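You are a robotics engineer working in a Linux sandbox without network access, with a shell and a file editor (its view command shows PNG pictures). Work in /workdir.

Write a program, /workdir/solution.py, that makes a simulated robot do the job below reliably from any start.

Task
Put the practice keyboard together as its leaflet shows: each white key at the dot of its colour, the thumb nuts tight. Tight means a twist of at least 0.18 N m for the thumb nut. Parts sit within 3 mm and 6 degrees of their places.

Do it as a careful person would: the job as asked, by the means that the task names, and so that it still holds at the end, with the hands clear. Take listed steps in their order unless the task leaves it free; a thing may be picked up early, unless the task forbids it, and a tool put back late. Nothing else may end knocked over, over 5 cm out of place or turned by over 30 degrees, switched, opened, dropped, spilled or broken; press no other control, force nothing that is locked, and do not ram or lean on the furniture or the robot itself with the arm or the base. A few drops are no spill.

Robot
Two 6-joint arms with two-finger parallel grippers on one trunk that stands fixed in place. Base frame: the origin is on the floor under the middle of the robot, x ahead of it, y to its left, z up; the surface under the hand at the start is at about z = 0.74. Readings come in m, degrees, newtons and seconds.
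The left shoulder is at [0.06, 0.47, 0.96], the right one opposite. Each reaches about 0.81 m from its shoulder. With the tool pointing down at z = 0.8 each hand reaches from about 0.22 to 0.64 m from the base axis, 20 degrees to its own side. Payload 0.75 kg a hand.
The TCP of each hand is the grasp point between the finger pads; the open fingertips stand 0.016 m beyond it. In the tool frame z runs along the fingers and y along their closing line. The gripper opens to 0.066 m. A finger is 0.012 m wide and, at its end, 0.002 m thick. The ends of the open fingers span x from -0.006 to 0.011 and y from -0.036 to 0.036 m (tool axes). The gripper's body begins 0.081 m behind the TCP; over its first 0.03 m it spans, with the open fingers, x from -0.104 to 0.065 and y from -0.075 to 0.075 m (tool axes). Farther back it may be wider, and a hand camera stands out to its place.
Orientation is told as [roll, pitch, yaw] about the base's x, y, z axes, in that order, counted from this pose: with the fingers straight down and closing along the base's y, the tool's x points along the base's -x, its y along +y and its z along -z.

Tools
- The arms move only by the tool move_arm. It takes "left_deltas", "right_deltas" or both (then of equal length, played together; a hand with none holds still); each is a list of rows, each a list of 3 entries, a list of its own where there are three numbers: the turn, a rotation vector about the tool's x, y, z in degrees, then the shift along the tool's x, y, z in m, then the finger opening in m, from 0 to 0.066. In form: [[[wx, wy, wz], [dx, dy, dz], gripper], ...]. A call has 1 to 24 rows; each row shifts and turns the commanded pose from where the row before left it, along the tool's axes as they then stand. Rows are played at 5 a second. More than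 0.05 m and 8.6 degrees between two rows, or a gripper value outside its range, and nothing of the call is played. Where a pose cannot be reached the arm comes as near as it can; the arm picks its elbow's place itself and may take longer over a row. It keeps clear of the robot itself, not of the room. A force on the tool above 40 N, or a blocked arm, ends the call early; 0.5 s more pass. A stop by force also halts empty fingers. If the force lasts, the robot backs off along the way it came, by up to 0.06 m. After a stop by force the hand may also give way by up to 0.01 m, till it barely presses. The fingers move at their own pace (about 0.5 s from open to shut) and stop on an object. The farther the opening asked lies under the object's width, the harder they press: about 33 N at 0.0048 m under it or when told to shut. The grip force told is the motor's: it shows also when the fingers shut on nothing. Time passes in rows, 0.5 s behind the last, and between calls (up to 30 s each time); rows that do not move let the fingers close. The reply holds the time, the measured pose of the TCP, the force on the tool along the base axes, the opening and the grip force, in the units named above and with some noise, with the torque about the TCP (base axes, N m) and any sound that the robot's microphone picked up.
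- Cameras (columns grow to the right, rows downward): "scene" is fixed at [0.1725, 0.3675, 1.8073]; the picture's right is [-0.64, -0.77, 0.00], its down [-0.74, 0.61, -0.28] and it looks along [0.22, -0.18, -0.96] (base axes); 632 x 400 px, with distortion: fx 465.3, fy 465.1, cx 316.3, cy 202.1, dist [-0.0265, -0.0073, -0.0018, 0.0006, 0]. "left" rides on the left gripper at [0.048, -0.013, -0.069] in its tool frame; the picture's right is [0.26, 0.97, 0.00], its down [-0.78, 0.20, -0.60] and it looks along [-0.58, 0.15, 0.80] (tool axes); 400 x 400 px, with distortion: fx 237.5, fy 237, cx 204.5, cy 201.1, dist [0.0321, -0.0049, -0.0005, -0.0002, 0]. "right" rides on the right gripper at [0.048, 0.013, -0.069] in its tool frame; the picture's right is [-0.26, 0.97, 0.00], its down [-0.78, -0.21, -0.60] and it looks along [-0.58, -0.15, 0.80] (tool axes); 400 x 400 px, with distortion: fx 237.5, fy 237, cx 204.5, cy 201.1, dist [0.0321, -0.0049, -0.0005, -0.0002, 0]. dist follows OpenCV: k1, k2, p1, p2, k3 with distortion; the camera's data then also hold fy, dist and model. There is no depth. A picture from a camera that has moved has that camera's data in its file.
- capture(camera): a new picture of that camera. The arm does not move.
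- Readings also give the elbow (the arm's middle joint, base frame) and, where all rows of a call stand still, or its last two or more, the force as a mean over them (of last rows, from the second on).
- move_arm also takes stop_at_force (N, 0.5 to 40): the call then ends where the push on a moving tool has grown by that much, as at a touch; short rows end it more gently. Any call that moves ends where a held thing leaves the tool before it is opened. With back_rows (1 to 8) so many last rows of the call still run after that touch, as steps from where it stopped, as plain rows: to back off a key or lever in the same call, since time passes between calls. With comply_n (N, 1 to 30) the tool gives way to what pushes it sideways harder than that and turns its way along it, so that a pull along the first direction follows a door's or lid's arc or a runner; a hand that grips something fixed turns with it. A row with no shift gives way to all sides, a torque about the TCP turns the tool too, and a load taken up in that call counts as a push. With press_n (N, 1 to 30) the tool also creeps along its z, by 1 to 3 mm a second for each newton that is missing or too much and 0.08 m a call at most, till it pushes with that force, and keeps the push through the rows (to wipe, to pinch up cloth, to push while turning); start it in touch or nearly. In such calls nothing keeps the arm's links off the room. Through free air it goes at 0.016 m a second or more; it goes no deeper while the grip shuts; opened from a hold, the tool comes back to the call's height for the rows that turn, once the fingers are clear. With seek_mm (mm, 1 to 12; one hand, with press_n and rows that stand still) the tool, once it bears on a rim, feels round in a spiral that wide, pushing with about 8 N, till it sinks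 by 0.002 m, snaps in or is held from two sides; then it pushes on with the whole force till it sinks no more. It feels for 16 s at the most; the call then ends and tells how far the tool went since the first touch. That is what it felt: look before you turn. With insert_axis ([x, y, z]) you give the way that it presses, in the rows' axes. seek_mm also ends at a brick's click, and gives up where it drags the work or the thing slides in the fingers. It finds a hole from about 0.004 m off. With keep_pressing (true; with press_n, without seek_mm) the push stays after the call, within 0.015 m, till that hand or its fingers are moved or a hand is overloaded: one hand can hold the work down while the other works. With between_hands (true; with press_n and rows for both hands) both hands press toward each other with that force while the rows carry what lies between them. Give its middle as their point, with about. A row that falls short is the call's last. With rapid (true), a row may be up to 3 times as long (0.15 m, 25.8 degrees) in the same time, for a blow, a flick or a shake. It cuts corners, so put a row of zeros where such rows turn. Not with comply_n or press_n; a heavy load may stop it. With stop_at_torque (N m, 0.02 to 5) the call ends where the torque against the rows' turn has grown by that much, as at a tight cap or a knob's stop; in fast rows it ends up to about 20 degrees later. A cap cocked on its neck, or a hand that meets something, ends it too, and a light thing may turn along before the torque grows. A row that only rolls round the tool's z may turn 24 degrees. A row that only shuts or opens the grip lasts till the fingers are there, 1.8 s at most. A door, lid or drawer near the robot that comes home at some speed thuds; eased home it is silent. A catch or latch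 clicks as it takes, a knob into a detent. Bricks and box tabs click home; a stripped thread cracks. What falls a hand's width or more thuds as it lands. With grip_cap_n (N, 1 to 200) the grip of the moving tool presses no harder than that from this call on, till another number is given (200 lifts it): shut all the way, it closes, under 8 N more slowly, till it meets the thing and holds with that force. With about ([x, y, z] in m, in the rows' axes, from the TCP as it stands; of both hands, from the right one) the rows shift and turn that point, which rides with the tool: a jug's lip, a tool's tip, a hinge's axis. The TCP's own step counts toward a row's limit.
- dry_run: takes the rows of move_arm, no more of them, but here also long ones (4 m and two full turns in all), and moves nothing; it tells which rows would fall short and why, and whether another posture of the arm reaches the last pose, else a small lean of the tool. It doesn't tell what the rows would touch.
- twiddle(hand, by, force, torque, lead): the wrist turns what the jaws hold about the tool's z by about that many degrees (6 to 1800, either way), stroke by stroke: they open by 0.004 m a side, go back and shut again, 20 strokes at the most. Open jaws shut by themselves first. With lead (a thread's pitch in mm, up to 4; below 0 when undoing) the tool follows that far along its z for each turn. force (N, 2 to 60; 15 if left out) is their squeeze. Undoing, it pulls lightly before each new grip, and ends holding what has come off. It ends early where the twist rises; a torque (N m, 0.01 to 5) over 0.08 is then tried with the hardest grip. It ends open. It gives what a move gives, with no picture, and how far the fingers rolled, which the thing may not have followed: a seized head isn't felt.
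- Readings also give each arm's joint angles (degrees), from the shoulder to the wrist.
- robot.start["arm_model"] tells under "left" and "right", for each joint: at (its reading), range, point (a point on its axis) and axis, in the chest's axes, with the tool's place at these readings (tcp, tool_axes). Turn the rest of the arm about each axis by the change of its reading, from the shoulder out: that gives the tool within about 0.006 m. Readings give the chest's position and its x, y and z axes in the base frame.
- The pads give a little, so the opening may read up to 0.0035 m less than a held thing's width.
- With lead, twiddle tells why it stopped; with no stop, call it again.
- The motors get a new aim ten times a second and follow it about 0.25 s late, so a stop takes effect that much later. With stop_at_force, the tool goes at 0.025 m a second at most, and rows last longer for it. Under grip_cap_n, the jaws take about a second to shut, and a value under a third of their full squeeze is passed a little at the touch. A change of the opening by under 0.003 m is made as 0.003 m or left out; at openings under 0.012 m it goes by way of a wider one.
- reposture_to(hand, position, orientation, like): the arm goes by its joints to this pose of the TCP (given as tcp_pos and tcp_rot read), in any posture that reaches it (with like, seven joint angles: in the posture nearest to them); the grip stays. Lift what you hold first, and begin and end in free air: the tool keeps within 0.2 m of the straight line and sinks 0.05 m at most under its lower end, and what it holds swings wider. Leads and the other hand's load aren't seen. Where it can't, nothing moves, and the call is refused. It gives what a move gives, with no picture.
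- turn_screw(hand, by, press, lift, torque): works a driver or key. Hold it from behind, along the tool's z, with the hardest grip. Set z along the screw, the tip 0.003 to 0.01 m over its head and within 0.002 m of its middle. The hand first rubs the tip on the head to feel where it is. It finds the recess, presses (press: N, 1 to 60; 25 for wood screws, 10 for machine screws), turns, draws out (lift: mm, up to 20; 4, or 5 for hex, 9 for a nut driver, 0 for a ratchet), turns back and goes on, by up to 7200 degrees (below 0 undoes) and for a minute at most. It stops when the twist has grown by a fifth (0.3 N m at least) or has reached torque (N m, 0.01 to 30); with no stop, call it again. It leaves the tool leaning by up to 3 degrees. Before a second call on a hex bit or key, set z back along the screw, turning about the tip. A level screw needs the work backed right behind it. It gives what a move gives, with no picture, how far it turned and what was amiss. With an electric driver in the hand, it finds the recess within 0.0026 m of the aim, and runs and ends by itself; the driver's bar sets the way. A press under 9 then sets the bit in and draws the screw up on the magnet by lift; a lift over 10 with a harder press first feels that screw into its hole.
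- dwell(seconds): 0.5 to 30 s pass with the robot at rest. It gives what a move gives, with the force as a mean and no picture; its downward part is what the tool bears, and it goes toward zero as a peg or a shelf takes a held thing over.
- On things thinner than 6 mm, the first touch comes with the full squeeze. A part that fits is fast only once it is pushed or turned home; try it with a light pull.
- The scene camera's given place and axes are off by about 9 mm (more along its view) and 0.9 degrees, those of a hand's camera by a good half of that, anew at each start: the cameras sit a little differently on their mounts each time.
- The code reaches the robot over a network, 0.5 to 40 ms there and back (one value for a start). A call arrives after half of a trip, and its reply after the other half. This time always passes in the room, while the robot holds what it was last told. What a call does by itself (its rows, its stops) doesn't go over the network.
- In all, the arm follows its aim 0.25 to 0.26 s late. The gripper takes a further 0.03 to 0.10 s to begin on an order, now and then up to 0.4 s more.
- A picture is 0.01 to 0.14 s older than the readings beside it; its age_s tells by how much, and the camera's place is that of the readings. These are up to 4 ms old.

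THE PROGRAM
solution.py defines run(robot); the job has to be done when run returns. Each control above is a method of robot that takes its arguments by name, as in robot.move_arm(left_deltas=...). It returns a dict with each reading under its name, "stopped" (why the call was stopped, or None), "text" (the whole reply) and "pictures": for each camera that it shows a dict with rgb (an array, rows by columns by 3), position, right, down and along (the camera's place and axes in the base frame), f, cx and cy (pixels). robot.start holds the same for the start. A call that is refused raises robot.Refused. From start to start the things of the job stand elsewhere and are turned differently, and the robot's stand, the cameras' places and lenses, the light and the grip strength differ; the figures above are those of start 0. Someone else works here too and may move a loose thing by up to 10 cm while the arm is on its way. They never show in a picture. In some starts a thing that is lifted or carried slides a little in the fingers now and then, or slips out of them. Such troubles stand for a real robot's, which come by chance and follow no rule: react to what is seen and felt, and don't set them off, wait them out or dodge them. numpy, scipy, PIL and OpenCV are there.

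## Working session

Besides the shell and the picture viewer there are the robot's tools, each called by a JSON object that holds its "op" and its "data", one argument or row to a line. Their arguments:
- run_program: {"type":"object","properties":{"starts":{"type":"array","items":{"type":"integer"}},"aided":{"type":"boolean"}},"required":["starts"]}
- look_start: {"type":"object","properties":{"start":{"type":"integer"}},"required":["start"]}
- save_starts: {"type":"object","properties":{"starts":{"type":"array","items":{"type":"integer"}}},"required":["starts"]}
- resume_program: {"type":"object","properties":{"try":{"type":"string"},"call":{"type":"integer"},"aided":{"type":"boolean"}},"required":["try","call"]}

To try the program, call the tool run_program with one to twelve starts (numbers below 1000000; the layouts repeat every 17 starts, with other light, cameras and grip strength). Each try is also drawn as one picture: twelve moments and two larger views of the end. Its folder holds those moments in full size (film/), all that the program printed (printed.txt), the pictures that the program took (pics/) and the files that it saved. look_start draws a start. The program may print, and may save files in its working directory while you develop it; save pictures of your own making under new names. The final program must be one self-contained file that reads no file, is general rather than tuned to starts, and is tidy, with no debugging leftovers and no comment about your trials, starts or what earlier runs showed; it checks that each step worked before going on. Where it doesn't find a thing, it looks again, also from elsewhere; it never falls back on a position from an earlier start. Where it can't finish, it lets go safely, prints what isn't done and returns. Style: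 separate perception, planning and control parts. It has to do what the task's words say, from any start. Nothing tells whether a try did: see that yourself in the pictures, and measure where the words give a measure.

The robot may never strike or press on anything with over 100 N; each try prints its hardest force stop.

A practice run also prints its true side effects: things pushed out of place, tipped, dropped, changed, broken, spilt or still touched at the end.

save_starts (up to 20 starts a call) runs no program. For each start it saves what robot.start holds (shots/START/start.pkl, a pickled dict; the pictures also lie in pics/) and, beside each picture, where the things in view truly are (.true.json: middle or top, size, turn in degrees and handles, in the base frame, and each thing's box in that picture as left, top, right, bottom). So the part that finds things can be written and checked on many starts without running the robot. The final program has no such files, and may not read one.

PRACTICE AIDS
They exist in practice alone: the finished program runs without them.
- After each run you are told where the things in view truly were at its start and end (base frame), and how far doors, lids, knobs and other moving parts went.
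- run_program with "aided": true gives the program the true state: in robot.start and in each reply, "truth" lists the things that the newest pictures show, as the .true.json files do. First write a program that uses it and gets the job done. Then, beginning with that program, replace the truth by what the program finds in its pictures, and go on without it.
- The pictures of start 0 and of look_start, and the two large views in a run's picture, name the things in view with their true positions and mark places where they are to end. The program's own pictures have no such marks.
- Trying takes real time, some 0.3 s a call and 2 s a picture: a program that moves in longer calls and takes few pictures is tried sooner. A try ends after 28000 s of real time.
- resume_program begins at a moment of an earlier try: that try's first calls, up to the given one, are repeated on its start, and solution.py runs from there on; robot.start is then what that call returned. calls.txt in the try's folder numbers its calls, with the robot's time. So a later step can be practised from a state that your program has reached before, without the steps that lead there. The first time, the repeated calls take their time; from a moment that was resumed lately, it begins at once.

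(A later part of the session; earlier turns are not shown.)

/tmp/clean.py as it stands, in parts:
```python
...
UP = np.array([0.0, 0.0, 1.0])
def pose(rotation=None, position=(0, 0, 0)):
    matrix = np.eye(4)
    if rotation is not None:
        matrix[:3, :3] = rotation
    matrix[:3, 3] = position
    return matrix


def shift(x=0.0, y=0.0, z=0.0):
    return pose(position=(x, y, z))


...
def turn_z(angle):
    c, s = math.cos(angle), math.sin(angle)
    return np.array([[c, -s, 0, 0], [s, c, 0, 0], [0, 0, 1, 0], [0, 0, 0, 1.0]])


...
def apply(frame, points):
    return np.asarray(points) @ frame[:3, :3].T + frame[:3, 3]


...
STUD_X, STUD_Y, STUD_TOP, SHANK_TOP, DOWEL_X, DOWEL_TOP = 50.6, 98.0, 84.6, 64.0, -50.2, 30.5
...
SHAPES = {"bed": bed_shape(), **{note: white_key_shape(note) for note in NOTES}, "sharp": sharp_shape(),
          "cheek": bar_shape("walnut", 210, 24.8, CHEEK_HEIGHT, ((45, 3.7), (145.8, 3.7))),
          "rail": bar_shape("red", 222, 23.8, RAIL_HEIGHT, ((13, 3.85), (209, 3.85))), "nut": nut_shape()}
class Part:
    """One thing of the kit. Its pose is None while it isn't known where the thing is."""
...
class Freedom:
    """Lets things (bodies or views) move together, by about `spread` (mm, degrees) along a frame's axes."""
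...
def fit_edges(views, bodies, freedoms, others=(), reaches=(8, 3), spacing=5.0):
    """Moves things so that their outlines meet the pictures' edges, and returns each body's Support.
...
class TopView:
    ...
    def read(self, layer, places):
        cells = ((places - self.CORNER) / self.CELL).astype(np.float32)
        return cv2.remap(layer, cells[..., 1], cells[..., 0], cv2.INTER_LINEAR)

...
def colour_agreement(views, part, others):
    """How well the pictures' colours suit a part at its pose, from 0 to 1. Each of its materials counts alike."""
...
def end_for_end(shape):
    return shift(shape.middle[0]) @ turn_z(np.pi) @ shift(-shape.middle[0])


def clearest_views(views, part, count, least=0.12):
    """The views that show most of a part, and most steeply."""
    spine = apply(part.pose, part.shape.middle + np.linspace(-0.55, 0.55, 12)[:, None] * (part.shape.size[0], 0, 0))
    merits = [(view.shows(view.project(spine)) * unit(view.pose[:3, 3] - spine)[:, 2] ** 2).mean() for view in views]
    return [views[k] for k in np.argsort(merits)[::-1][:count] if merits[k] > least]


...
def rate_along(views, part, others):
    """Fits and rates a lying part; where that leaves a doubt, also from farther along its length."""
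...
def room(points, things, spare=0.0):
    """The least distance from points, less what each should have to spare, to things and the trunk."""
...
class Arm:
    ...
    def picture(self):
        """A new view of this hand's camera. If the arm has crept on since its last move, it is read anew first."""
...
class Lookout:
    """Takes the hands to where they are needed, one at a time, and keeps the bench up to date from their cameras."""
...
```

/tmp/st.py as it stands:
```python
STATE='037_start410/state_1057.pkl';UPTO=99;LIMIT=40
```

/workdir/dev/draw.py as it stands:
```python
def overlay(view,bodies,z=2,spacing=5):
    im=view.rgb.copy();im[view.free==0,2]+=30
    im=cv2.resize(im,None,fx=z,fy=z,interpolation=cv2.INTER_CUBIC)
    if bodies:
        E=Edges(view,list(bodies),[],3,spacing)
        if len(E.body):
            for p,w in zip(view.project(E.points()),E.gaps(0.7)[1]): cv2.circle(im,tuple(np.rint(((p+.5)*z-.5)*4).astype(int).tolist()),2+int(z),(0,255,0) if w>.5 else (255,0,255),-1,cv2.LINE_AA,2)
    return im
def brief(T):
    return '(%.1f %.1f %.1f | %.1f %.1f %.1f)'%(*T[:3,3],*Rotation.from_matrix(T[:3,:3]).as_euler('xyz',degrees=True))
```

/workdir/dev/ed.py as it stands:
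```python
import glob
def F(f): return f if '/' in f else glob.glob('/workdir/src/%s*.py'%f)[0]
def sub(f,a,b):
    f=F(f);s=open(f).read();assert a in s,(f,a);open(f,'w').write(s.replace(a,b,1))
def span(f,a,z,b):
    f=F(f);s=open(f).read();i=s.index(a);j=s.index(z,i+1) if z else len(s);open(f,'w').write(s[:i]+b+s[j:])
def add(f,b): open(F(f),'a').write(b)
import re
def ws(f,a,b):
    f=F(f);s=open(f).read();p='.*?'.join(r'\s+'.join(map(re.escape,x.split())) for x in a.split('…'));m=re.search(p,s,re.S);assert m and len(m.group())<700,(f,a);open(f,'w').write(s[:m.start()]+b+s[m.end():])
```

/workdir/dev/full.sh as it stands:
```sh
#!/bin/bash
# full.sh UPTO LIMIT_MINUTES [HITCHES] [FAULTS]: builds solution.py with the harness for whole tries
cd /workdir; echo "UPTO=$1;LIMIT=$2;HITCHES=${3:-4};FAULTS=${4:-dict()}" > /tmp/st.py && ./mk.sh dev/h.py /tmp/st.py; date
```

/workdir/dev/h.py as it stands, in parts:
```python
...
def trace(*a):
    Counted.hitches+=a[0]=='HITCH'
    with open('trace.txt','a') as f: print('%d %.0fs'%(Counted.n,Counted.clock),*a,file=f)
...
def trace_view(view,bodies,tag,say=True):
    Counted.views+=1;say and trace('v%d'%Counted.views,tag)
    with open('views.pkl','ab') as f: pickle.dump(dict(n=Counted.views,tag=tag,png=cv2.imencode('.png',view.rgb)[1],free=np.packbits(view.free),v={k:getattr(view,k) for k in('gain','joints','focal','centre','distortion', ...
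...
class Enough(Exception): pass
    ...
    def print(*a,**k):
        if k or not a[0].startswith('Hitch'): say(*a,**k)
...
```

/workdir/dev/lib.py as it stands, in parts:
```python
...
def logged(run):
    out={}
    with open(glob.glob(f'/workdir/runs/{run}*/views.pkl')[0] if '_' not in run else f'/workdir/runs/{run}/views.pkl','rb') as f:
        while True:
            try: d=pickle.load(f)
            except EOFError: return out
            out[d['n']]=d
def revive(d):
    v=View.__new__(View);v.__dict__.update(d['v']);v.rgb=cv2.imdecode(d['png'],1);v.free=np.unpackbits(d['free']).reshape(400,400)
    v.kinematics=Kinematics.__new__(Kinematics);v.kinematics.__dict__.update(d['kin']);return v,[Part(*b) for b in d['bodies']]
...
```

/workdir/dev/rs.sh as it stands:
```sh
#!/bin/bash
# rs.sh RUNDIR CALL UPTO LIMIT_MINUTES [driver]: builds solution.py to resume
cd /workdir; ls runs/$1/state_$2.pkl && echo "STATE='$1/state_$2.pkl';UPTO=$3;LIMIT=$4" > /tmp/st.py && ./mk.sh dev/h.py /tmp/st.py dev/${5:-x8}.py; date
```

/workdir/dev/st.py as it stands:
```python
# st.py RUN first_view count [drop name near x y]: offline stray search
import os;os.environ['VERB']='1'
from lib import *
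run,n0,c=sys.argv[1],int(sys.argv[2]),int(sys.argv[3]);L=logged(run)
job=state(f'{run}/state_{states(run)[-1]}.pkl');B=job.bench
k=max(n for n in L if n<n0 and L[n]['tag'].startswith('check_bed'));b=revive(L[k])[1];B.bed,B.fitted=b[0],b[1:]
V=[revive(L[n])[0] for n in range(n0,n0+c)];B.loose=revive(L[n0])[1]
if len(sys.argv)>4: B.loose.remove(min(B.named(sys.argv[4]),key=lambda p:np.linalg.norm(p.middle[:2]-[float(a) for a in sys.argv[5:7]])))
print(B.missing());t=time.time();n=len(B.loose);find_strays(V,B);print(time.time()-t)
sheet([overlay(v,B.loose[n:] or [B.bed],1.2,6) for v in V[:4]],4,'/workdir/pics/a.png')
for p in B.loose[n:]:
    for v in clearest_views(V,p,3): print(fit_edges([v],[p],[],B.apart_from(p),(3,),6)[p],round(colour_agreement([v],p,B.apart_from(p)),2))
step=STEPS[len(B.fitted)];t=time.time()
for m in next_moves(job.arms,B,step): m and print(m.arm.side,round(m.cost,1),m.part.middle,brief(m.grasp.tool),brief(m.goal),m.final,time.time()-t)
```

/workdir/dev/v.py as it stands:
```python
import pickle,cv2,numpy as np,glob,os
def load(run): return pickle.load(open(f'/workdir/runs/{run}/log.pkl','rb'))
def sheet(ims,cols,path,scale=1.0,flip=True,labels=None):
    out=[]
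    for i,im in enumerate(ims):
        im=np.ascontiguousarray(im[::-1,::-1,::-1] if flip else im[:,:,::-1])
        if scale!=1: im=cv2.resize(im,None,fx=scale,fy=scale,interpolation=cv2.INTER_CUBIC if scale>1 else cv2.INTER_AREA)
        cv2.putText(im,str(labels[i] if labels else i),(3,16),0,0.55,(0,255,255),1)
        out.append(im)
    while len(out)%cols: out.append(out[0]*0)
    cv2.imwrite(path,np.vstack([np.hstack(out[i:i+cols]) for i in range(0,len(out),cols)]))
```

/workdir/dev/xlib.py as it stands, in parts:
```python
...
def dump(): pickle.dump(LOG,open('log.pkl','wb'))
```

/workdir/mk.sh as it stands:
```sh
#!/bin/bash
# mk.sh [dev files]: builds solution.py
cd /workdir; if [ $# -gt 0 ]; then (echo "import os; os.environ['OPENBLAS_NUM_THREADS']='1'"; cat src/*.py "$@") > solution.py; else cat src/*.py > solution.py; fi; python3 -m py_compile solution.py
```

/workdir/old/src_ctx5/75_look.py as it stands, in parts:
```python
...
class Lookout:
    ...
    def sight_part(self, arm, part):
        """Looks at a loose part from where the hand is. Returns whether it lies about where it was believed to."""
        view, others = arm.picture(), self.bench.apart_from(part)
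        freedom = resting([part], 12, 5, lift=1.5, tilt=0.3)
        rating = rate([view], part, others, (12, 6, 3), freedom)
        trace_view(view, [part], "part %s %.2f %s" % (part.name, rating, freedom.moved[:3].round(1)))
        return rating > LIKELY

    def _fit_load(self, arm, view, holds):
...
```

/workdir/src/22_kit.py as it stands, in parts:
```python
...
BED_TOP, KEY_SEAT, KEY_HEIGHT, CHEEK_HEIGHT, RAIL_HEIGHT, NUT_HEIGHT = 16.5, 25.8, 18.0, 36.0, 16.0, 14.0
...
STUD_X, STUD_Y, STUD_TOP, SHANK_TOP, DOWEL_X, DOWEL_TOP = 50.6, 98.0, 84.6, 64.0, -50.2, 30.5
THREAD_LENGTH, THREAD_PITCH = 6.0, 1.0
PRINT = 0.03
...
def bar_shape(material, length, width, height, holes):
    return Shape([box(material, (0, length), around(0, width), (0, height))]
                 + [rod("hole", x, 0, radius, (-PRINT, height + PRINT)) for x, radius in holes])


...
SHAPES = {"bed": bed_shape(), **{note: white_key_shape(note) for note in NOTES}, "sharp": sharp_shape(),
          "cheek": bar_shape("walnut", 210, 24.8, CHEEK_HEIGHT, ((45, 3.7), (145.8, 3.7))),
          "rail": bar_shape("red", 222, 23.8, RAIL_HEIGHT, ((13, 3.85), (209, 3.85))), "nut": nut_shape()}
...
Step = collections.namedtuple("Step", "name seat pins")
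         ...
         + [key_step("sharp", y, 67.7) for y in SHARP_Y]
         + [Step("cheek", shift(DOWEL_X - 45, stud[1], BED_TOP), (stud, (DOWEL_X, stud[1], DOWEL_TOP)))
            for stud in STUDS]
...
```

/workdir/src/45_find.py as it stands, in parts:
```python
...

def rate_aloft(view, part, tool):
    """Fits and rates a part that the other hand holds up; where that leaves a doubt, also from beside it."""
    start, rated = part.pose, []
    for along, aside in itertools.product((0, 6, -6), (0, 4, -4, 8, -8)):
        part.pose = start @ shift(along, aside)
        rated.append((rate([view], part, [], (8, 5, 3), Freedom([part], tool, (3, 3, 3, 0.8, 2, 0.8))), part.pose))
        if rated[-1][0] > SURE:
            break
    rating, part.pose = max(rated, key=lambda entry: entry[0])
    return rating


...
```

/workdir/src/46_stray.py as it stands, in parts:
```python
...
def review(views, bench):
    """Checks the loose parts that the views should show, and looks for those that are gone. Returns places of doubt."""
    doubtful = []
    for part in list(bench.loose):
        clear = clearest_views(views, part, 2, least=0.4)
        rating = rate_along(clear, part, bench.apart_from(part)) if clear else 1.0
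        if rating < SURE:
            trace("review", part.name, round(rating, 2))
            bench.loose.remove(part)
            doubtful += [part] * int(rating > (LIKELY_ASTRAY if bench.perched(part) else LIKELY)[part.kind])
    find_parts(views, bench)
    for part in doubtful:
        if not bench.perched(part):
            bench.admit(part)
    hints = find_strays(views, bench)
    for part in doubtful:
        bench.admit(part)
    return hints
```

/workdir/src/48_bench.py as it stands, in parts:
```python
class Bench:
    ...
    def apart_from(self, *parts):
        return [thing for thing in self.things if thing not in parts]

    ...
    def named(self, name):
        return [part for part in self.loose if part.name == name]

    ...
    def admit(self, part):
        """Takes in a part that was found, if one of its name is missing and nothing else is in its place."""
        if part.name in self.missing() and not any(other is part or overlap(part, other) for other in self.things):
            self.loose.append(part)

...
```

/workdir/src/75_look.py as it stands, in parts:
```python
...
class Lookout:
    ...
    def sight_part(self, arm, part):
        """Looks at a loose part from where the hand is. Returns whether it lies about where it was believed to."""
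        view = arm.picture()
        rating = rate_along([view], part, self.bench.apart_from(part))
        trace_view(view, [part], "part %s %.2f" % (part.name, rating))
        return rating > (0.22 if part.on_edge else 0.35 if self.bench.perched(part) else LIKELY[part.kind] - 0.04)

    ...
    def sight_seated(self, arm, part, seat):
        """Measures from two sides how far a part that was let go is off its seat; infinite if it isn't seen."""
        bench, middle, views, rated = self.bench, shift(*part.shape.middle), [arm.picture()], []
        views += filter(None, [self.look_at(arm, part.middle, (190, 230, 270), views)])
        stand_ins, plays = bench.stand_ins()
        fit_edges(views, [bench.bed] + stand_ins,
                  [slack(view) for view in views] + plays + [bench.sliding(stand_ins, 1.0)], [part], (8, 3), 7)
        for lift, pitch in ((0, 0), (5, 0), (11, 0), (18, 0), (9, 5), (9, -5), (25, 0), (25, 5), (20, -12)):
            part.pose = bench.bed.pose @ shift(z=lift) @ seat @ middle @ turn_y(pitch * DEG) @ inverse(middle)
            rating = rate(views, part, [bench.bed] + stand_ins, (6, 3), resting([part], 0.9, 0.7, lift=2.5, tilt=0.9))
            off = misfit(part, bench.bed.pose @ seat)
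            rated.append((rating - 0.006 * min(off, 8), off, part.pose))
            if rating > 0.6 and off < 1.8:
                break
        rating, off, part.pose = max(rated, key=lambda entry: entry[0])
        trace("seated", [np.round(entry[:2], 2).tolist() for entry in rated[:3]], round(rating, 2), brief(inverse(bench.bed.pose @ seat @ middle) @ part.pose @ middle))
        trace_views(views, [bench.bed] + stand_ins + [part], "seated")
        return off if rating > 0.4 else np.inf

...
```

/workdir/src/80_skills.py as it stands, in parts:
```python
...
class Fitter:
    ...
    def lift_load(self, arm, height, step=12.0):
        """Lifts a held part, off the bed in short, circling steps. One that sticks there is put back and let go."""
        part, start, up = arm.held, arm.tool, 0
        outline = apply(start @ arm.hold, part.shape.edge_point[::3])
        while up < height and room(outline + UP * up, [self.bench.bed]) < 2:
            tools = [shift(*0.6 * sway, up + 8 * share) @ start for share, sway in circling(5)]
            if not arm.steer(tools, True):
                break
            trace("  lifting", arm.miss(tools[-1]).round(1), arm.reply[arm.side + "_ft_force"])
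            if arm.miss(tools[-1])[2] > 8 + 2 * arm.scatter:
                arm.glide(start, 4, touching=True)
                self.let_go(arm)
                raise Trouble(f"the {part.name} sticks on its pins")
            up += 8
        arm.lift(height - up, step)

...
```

```bash
cd /workdir/dev && cat > ch1.py <<'E'
from lib import *
from collections import defaultdict
def cross(views,part,others,pose):
    t=Part(part.name,pose);fr=Freedom([t],t.pose@shift(*t.shape.middle),(3,1,1,.5,.7,.7))
    s=fit_edges(views,[t],[fr],others,(6,3),3)[t];return s.crosswise,s.rating,colour_agreement(views,t,others)
R=defaultdict(list)
for run in sorted(glob.glob('/workdir/runs/037_start*')):
    run=os.path.basename(run);L=logged(run)
    for n,d in L.items():
        tag=d['tag'].split()[0];names=[b[0] for b in d['bodies']]
        if 'cheek' not in names or tag not in('part','load','seated','offer','check_bed','check_place'): continue
        if tag=='seated' and names[-1]!='cheek': continue
        v,B=revive(d)
        for p in ([B[-1]] if tag=='seated' else [b for b in B if b.name=='cheek']):
            if tag.startswith('check') and not clearest_views([v],p,1,least=.4): continue
            O=[b for b in B if b is not p];E=end_for_end(p.shape)
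            r=[cross([v],p,O,p.pose@T) for T in(np.eye(4),E,E@shift(19.2))]
            R[tag].append((run[-3:],n,np.array(r)))
pickle.dump(dict(R),open('/tmp/ch1.pkl','wb'))
for tag,rows in R.items():
    A=np.array([r for _,_,r in rows]);print(tag,len(A))
    for k,name in enumerate(('cross','rating','colour')):
        print('  ',name,'true',np.percentile(A[:,0,k],[0,10,50]),'adv ends',np.percentile(A[:,0,k]-A[:,1,k],[0,5,20,50]),'adv holes',np.percentile(A[:,0,k]-A[:,2,k],[0,5,20,50]))
E
time python3 ch1.py; python3 -c "
exec(open('lib.py').read())
s=SHAPES['cheek'];E=end_for_end(s);print(apply(E@shift(19.2),np.array([[45,0,0],[145.8,0,0]])))"
```

```text
part 41
   cross true [0.53 0.83 0.87] adv ends [0.06 0.1  0.15 0.21] adv holes [0.02 0.04 0.19 0.29]
   rating true [0.29 0.87 0.89] adv ends [0.02 0.03 0.03 0.08] adv holes [-0.01  0.02  0.07  0.19]
   colour true [0.68 0.85 0.89] adv ends [0.04 0.07 0.1  0.15] adv holes [-0.04 -0.01 -0.    0.  ]
load 212
   cross true [0.58 0.68 0.78] adv ends [-0.04  0.08  0.21  0.35] adv holes [-0.08 -0.01 -0.    0.01]
   rating true [0.66 0.77 0.86] adv ends [-0.05  0.03  0.14  0.28] adv holes [-0.08 -0.    0.    0.03]
   colour true [0.6  0.79 0.9 ] adv ends [-0.15  0.01  0.06  0.14] adv holes [-0.07 -0.05 -0.03 -0.01]
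seated 48
   cross true [0.75 0.82 0.85] adv ends [0.04 0.09 0.16 0.2 ] adv holes [0.07 0.1  0.24 0.3 ]
   rating true [0.57 0.65 0.83] adv ends [-0.03  0.02  0.05  0.09] adv holes [0.02 0.04 0.1  0.18]
   colour true [0.77 0.85 0.93] adv ends [-0.02  0.02  0.12  0.18] adv holes [-0.05 -0.02 -0.01  0.  ]
check_bed 30
   cross true [0.74 0.81 0.84] adv ends [-0.01 -0.    0.06  0.16] adv holes [0.02 0.17 0.19 0.25]
   rating true [0.66 0.81 0.86] adv ends [-0.01 -0.    0.01  0.06] adv holes [0.03 0.08 0.12 0.16]
   colour true [0.78 0.88 0.94] adv ends [-0.   -0.    0.06  0.15] adv holes [-0.03 -0.02  0.    0.02]
check_place 27
   cross true [0.82 0.85 0.87] adv ends [0.03 0.08 0.09 0.14] adv holes [0.12 0.15 0.22 0.3 ]
   rating true [0.78 0.84 0.88] adv ends [-0.01  0.01  0.02  0.03] adv holes [0.01 0.04 0.1  0.19]
   colour true [0.81 0.84 0.9 ] adv ends [0.08 0.11 0.14 0.2 ] adv holes [-0.02 -0.02 -0.    0.  ]
offer 1
   cross true [0.87 0.87 0.87] adv ends [0.11 0.11 0.11 0.11] adv holes [0.31 0.31 0.31 0.31]
   rating true [0.86 0.86 0.86] adv ends [0.02 0.02 0.02 0.02] adv holes [0.17 0.17 0.17 0.17]
   colour true [0.94 0.94 0.94] adv ends [0.13 0.13 0.13 0.13] adv holes [-0. -0. -0. -0.]
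[[145.8  -0.    0. ]
 [ 45.    0.    0. ]]
real	0m25.298s
user	0m20.956s
sys	0m1.073s
```

```bash
cd /workdir && grep -n "def symmetries" -A10 src/*.py | cut -d- -f2- | cut -c1-150; python3 - <<'E'
import sys;sys.path.insert(0,'dev')
from ed import *
sub('45','''def rate_aloft(view, part, tool):''','''def turned_round(views, part, others):
    """Whether the views show a cheek block the other way round than believed. If so, corrects its pose.

    Either way round its long edges are alike, and so are its ends or else its holes; only both together tell.
    """
    def merit(view, turn):
        trial = Part(part.name, part.pose @ turn)
        freedom = Freedom([trial], trial.pose @ shift(*part.shape.middle), (3, 1, 1, 0.5, 0.7, 0.7))
        support = fit_edges([view], [trial], [freedom], others, (6, 3), spacing=3)[trial]
        return support.crosswise * colour_agreement([view], trial, others)

    if part.kind != "cheek" or not views:
        return False
    turns = [np.eye(4), end_for_end(part.shape), shift(sum(CHEEK_HOLES)) @ turn_z(np.pi)]
    best = np.argmax(np.mean([[merit(view, turn) for turn in turns] for view in views], 0) + (0.04, 0, 0))
    trace("way round", best)
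    part.pose = part.pose @ turns[best]
    return best > 0


def rate_aloft(view, part, tool):''')
sub('22','''"cheek": bar_shape("walnut", 210, 24.8, CHEEK_HEIGHT, ((45, 3.7), (145.8, 3.7))),''','''"cheek": bar_shape("walnut", 210, 24.8, CHEEK_HEIGHT, [(x, 3.7) for x in CHEEK_HOLES]),''')
sub('22','''         + [Step("cheek", shift(DOWEL_X - 45, stud[1], BED_TOP), (stud, (DOWEL_X, stud[1], DOWEL_TOP)))''','''         + [Step("cheek", shift(DOWEL_X - CHEEK_HOLES[0], stud[1], BED_TOP), (stud, (DOWEL_X, stud[1], DOWEL_TOP)))''')
sub('22','THREAD_LENGTH, THREAD_PITCH = 6.0, 1.0','CHEEK_HOLES = (45, 145.8)\nTHREAD_LENGTH, THREAD_PITCH = 6.0, 1.0')
sub('46','''    for part in doubtful:
        bench.admit(part)
    return hints''','''    for part in doubtful:
        bench.admit(part)
    for part in bench.named("cheek"):
        turned_round(clearest_views(views, part, 3, least=0.4), part, bench.apart_from(part))
    return hints''')
sub('75','''        view = arm.picture()
        rating = rate_along([view], part, self.bench.apart_from(part))
        trace_view(view, [part], "part %s %.2f" % (part.name, rating))
''','''        view, others = arm.picture(), self.bench.apart_from(part)
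        rating = rate_along([view], part, others)
        trace_view(view, [part], "part %s %.2f" % (part.name, rating))
        if turned_round([view], part, others):
            return False
''')
sub('75','''        return off if rating > 0.4 else np.inf''','''        return off if rating > 0.4 and not turned_round(views, part, [bench.bed] + stand_ins) else np.inf''')
sub('80','while up < height and room(outline + UP * up, [self.bench.bed]) < 2:','while room(outline + UP * up, [self.bench.bed]) < 2:')
E
sed -n 5,16p src/22_kit.py; python3 dev/final.py; grep -n "def room" -A14 src/*.py | cut -d- -f3- | cut -c1-150; grep -n "def clearing_move" -B28 -A14 src/55_grasp.py | cut -d- -f2- | cut -c1-150
```

```text
src/55_grasp.py:70:def symmetries(name):
71-    """The turns that leave a part as it was."""
72-    if name == "nut":
73-        return [turn_z(angle * DEG) for angle in range(0, 360, 15)]
74-    return [np.eye(4)] + [end_for_end(SHAPES[name])] * (name == "rail")
75-
76-
77-def stretch(kinematics, tool, rise):
78-    """What speaks against a tool pose near the end of an arm's reach; infinite where it can't work there."""
79-    joints = kinematics.joints(tool, 2.5)
80-    if joints is None or kinematics.joints(backed_off(tool, rise), 0.5) is None:
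PIN_PITCH = 13.71
PIN_Y = [(5.5 - k) * PIN_PITCH for k in range(12)]
NOTE_Y = dict(zip(NOTES, (PIN_Y[k] for k in (0, 2, 4, 5, 7, 9, 11))))
SHARP_Y = [PIN_Y[k] for k in (1, 3, 6, 8, 10)]
DOT_Y = {note: (3 - k) * 23.5 for k, note in enumerate(NOTES)}
BED_TOP, KEY_SEAT, KEY_HEIGHT, CHEEK_HEIGHT, RAIL_HEIGHT, NUT_HEIGHT = 16.5, 25.8, 18.0, 36.0, 16.0, 14.0
BALANCE_X, BALANCE_TOP, GUIDE_X, GUIDE_TOP = 19.4, 53.6, 82.5, 47.5
STUD_X, STUD_Y, STUD_TOP, SHANK_TOP, DOWEL_X, DOWEL_TOP = 50.6, 98.0, 84.6, 64.0, -50.2, 30.5
CHEEK_HOLES = (45, 145.8)
THREAD_LENGTH, THREAD_PITCH = 6.0, 1.0
PRINT = 0.03

2938 lines
src/50_plan.py:48:def room(points, things, spare=0.0):
    """The least distance from points, less what each should have to spare, to things and the trunk."""
    spare = np.broadcast_to(spare, len(points))
    least = (TRUNK.gaps(points) - spare).min()
    for thing in things:
        local = apply(inverse(thing.pose), points)
        near = (np.abs(local - thing.shape.middle) < thing.shape.size / 2 + 16).all(1)
        if near.any():
            least = min(least, (thing.shape.gaps(local[near]) - spare[near]).min())
    return least


def hand_room(tool, opening, things, floor=None):
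    """The room that the hand has among things and, if its height at given points is told, over a floor."""
    points, spare = hand_points(round(opening))
            onward = options and setting_down(bench, part, access(taker, options, [(offer.goal, 0)]))
            if onward:
                return offer, onward
    return None


def tumbles(arm, bench, nut):
    """Yields moves that take an overturned nut, best by its rim, and set it down nearer to upright."""
    axis, others, knurl = nut.pose[:3, 2], bench.apart_from(nut), (0, 0, 8.7)
    bearings = math.atan2(axis[1], axis[0]) + np.arange(0, 360, 15) * DEG
    places = [place @ turn_z(angle * DEG) for place in itertools.islice(free_places(bench, nut, [arm]), 0, 12, 3)
              for angle in range(0, 360, 45)]
    for lean in NUT_LEANS:
        tools = [shift(*apply(nut.pose, knurl)) @ turn_z(bearing) @ tool_at(0, -3.8, lean, np.pi)
                 for bearing in bearings]
        options = [Grasp(inverse(nut.pose) @ tool, 26, 8 * abs(tool[:3, 1] @ axis), 0.0) for tool in tools]
        start = access(arm, options, [(nut.pose, 0)], others, bench.floor)
        costs = start.costs + [grasp.strain for grasp in options]
        for index in np.argsort(costs)[:2] if costs.min() < np.inf else ():
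            held = [Part("nut", tool_at(0, 0, new_lean, np.pi) @ inverse(options[index].tool))
                    for new_lean in NUT_LEANS]
            goals = [(place @ shift(*-part.middle[:2], 0.5 - part.lowest) @ part.pose,
                      math.acos(0.999 * part.pose[2, 2]) / (6 * DEG))
                     for place in places for part in sorted(held, key=lambda part: -part.pose[2, 2])[:3]]
            only = start._replace(options=[options[index]], costs=start.costs[[index]])
            yield best_move(nut, only, access(arm, only.options, goals, others, bench.floor))


268:def clearing_move(arms, bench, wanted, within):
    """The move that takes away the nearest other loose part within a distance of some wanted ones; or None."""
    gaps = {part: room(apply(part.pose, part.shape.edge_point[::8]), wanted)
            for part in bench.loose if part.name != wanted[0].name}
    for other in sorted((part for part in gaps if gaps[part] < within), key=gaps.get):
        moves = [setting_down(bench, part, start) for part, start in picking_accesses(arms, bench, [other])]
        if any(moves):
            return cheapest(filter(None, moves))
    return None


def pushes(part):
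    """Yields ways to push a part: a level frame at the spot that is pushed, and the poses that it goes through."""
    length = part.shape.size[0]
    for angle, most in itertools.product(np.arange(0, 360, 30 if part.kind == "nut" else 180) * DEG, (1, 0.65)):
```

```bash
cd /workdir && python3 - <<'E'
import sys;sys.path.insert(0,'dev')
from ed import *
sub('80','while room(outline + UP * up, [self.bench.bed]) < 2:','while up < STUD_TOP and room(outline + UP * up, [self.bench.bed]) < 2:')
E
cat > dev/x9.py <<'E'

_ls=load_state;_tr=turned_round;_seated=Lookout.sight_seated;BLIND=[True]
def load_state(robot,path):
    job=_ls(robot,path)
    for p in job.bench.named('cheek'): p.pose=p.pose@shift(sum(CHEEK_HOLES))@turn_z(np.pi)
    return job
def turned_round(*a): return False if BLIND[0] else _tr(*a)
def _s(s,*a): BLIND[0]=False;return _seated(s,*a)
Lookout.sight_seated=_s
E
for r in 414 416 417 422; do grep -E "STEP cheek" runs/037_start$r/trace.txt | cut -c1-90; echo; done
```

```text
440 730s STEP cheek cheek right False False 3.0 (101.9 0.0 40.1 | 180.0 -12.0 -0.0)
458 757s STEP cheek cheek left True False 1.1 (121.2 0.0 39.5 | 180.0 -24.0 -0.0)
490 813s STEP cheek cheek right True False 3.2 (123.9 0.0 40.1 | 180.0 -12.0 -0.0)

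433 704s STEP cheek cheek right False False 3.0 (114.8 0.0 40.0 | 180.0 -15.0 180.0)
452 736s STEP cheek cheek left True False 1.1 (121.2 0.0 39.5 | 180.0 -24.0 -0.0)
485 790s STEP cheek cheek right True False 1.2 (121.2 0.0 39.5 | 180.0 -24.0 -0.0)

530 890s STEP cheek cheek right False False 3.1 (101.9 0.0 40.1 | 180.0 -12.0 -0.0)
547 916s STEP cheek cheek left True False 1.2 (121.2 0.0 39.5 | 180.0 -24.0 -0.0)
581 971s STEP cheek cheek right True False 1.1 (123.9 0.0 40.1 | 180.0 -12.0 -0.0)

486 816s STEP cheek cheek right False False 3.2 (104.6 0.0 42.0 | 180.0 24.0 180.0)
504 847s STEP cheek cheek left True False 1.3 (121.2 0.0 39.5 | 180.0 -24.0 -0.0)
539 902s STEP cheek cheek right True False 3.6 (123.9 0.0 40.1 | 180.0 -12.0 -0.0)
```

```bash
cd /workdir && dev/rs.sh 037_start416 433 14 30 x9 && sed -i 's/;LIMIT=30$/;LIMIT=30;HITCHES=9/' solution.py && grep -n "^STATE" solution.py
```

```text
runs/037_start416/state_433.pkl
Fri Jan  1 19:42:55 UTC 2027
3038:STATE='037_start416/state_433.pkl';UPTO=14;LIMIT=30;HITCHES=9
```

{"op": "resume_program", "data": {
  "try": "037_start416",
  "call": 433
}}

```text
start 416: the program ran to its end; ended at 968 s after 155 calls; force stops 0; side effects: none; picture: runs/041_start416/film.png
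truly, at the start (base frame, m): key bed middle [0.437, 0.025, 0.791], turned -90.0 degrees; do key middle [0.445, 0.352, 0.758], turned -90.0 degrees; re key middle [0.446, 0.223, 0.758], turned -90.0 degrees; mi key middle [0.444, 0.438, 0.758], turned -90.0 degrees; fa key middle [0.446, 0.18, 0.758], turned -90.0 degrees; sol key middle [0.445, 0.309, 0.758], turned -90.0 degrees; la key middle [0.445, 0.395, 0.758], turned -90.0 degrees; si key middle [0.446, 0.266, 0.758], turned -90.0 degrees; sharp key middle [0.461, -0.127, 0.763], turned -90.0 degrees; sharp key middle [0.452, -0.161, 0.763], turned -89.0 degrees; sharp key middle [0.462, -0.205, 0.763], turned -90.0 degrees; sharp key middle [0.462, -0.244, 0.763], turned -90.0 degrees; sharp key middle [0.463, -0.283, 0.763], turned -90.0 degrees; cheek block middle [0.47, -0.33, 0.767], turned 82.0 degrees; cheek block middle [0.519, -0.392, 0.767], turned 90.0 degrees; key stop rail middle [0.218, 0.097, 0.756], turned -99.0 degrees
truly, at the end (base frame, m): key bed middle [0.438, 0.025, 0.791], turned -90.0 degrees; do key middle [0.447, 0.095, 0.785], turned -90.0 degrees; re key middle [0.448, 0.072, 0.785], turned -90.0 degrees; mi key middle [0.447, 0.049, 0.785], turned -90.0 degrees; fa key middle [0.447, 0.025, 0.785], turned -90.0 degrees; sol key middle [0.447, 0.001, 0.785], turned -90.0 degrees; la key middle [0.448, -0.022, 0.785], turned -89.0 degrees; si key middle [0.449, -0.045, 0.785], turned -90.0 degrees; sharp key middle [0.472, -0.01, 0.79], turned -89.0 degrees; sharp key middle [0.47, 0.016, 0.79], turned -89.0 degrees; sharp key middle [0.471, 0.086, 0.79], turned -90.0 degrees; sharp key middle [0.47, 0.058, 0.79], turned -90.0 degrees; sharp key middle [0.471, -0.037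, 0.79], turned -90.0 degrees; cheek block middle [0.447, 0.123, 0.784], turned -89.0 degrees; cheek block middle [0.448, -0.073, 0.784], turned -90.0 degrees; key stop rail middle [0.216, 0.097, 0.756], turned -99.0 degrees
dev stop at rail
```

```bash
cd /workdir; grep -E "STEP|HITCH|way round|seated \[|lifting|release|review|  ! " runs/041_start416/trace.txt | cut -c1-150
```

```text
433 0s STEP cheek cheek right False False 3.1 (99.2 0.0 39.5 | 180.0 -24.0 -0.0)
451 735s STEP cheek cheek left True False 1.2 (123.9 0.0 40.1 | 180.0 -12.0 -0.0)
479 782s release 3.5 [0.  0.  2.9]
486 790s seated [[0.68, 1.08]] 0.68 (0.5 0.5 -0.9 | 1.5 -0.4 -0.2)
486 790s way round 2
486 790s HITCH fit the cheek is not in its seat
494 802s review rail 0.6
494 802s way round 0
494 802s STEP cheek cheek left True False 2.4 (127.0 0.0 40.0 | 180.0 0.0 -0.0)
497 813s way round 0
505 822s   lifting [ 1.1 -0.7  1.9] [8.0, -8.3, -4.6]
506 824s   lifting [ 1.3 -0.6  2.2] [7.1, -7.6, -5.5]
507 826s   lifting [ 0.8 -0.7  2. ] [9.0, -9.1, -4.5]
508 827s   lifting [ 0.2 -0.4  3.2] [9.5, -9.5, -3.2]
509 829s   lifting [ 1.1 -0.9  3.4] [3.6, -3.5, -4.9]
510 831s   lifting [ 0.9 -0.2  2.3] [4.6, -5.6, -3.4]
511 832s   lifting [0.  0.4 3.2] [5.8, -5.3, -4.8]
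512 834s   lifting [-0.4  0.8  0.3] [7.8, -7.8, -2.8]
513 836s   lifting [ 1.  -0.2  3.9] [1.0, -0.2, -4.9]
529 864s release 2.5 [ 0.5 -0.4  2.3]
536 871s seated [[0.54, 1.17], [0.53, 0.49], [0.36, 11.96]] 0.54 (0.0 0.3 -1.1 | -1.6 0.0 0.2)
536 871s way round 0
536 871s STEP cheek cheek right True False 1.1 (121.2 0.0 39.5 | 180.0 -24.0 -0.0)
540 884s way round 2
540 884s HITCH fit the cheek is not where it was
552 914s way round 0
552 914s STEP cheek cheek right True False 1.2 (123.9 0.0 40.1 | 180.0 -12.0 -0.0)
554 917s way round 0
581 961s release 5.5 [0.4 0.6 1. ]
588 968s seated [[0.8, 1.28]] 0.8 (-0.4 -0.1 -1.3 | 1.0 -0.1 -0.0)
588 968s way round 0
```

```bash
cd /workdir && cp -r src old/src_ctx12c; dev/full.sh 99 130 14
```

```text
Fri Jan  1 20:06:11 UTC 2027
```

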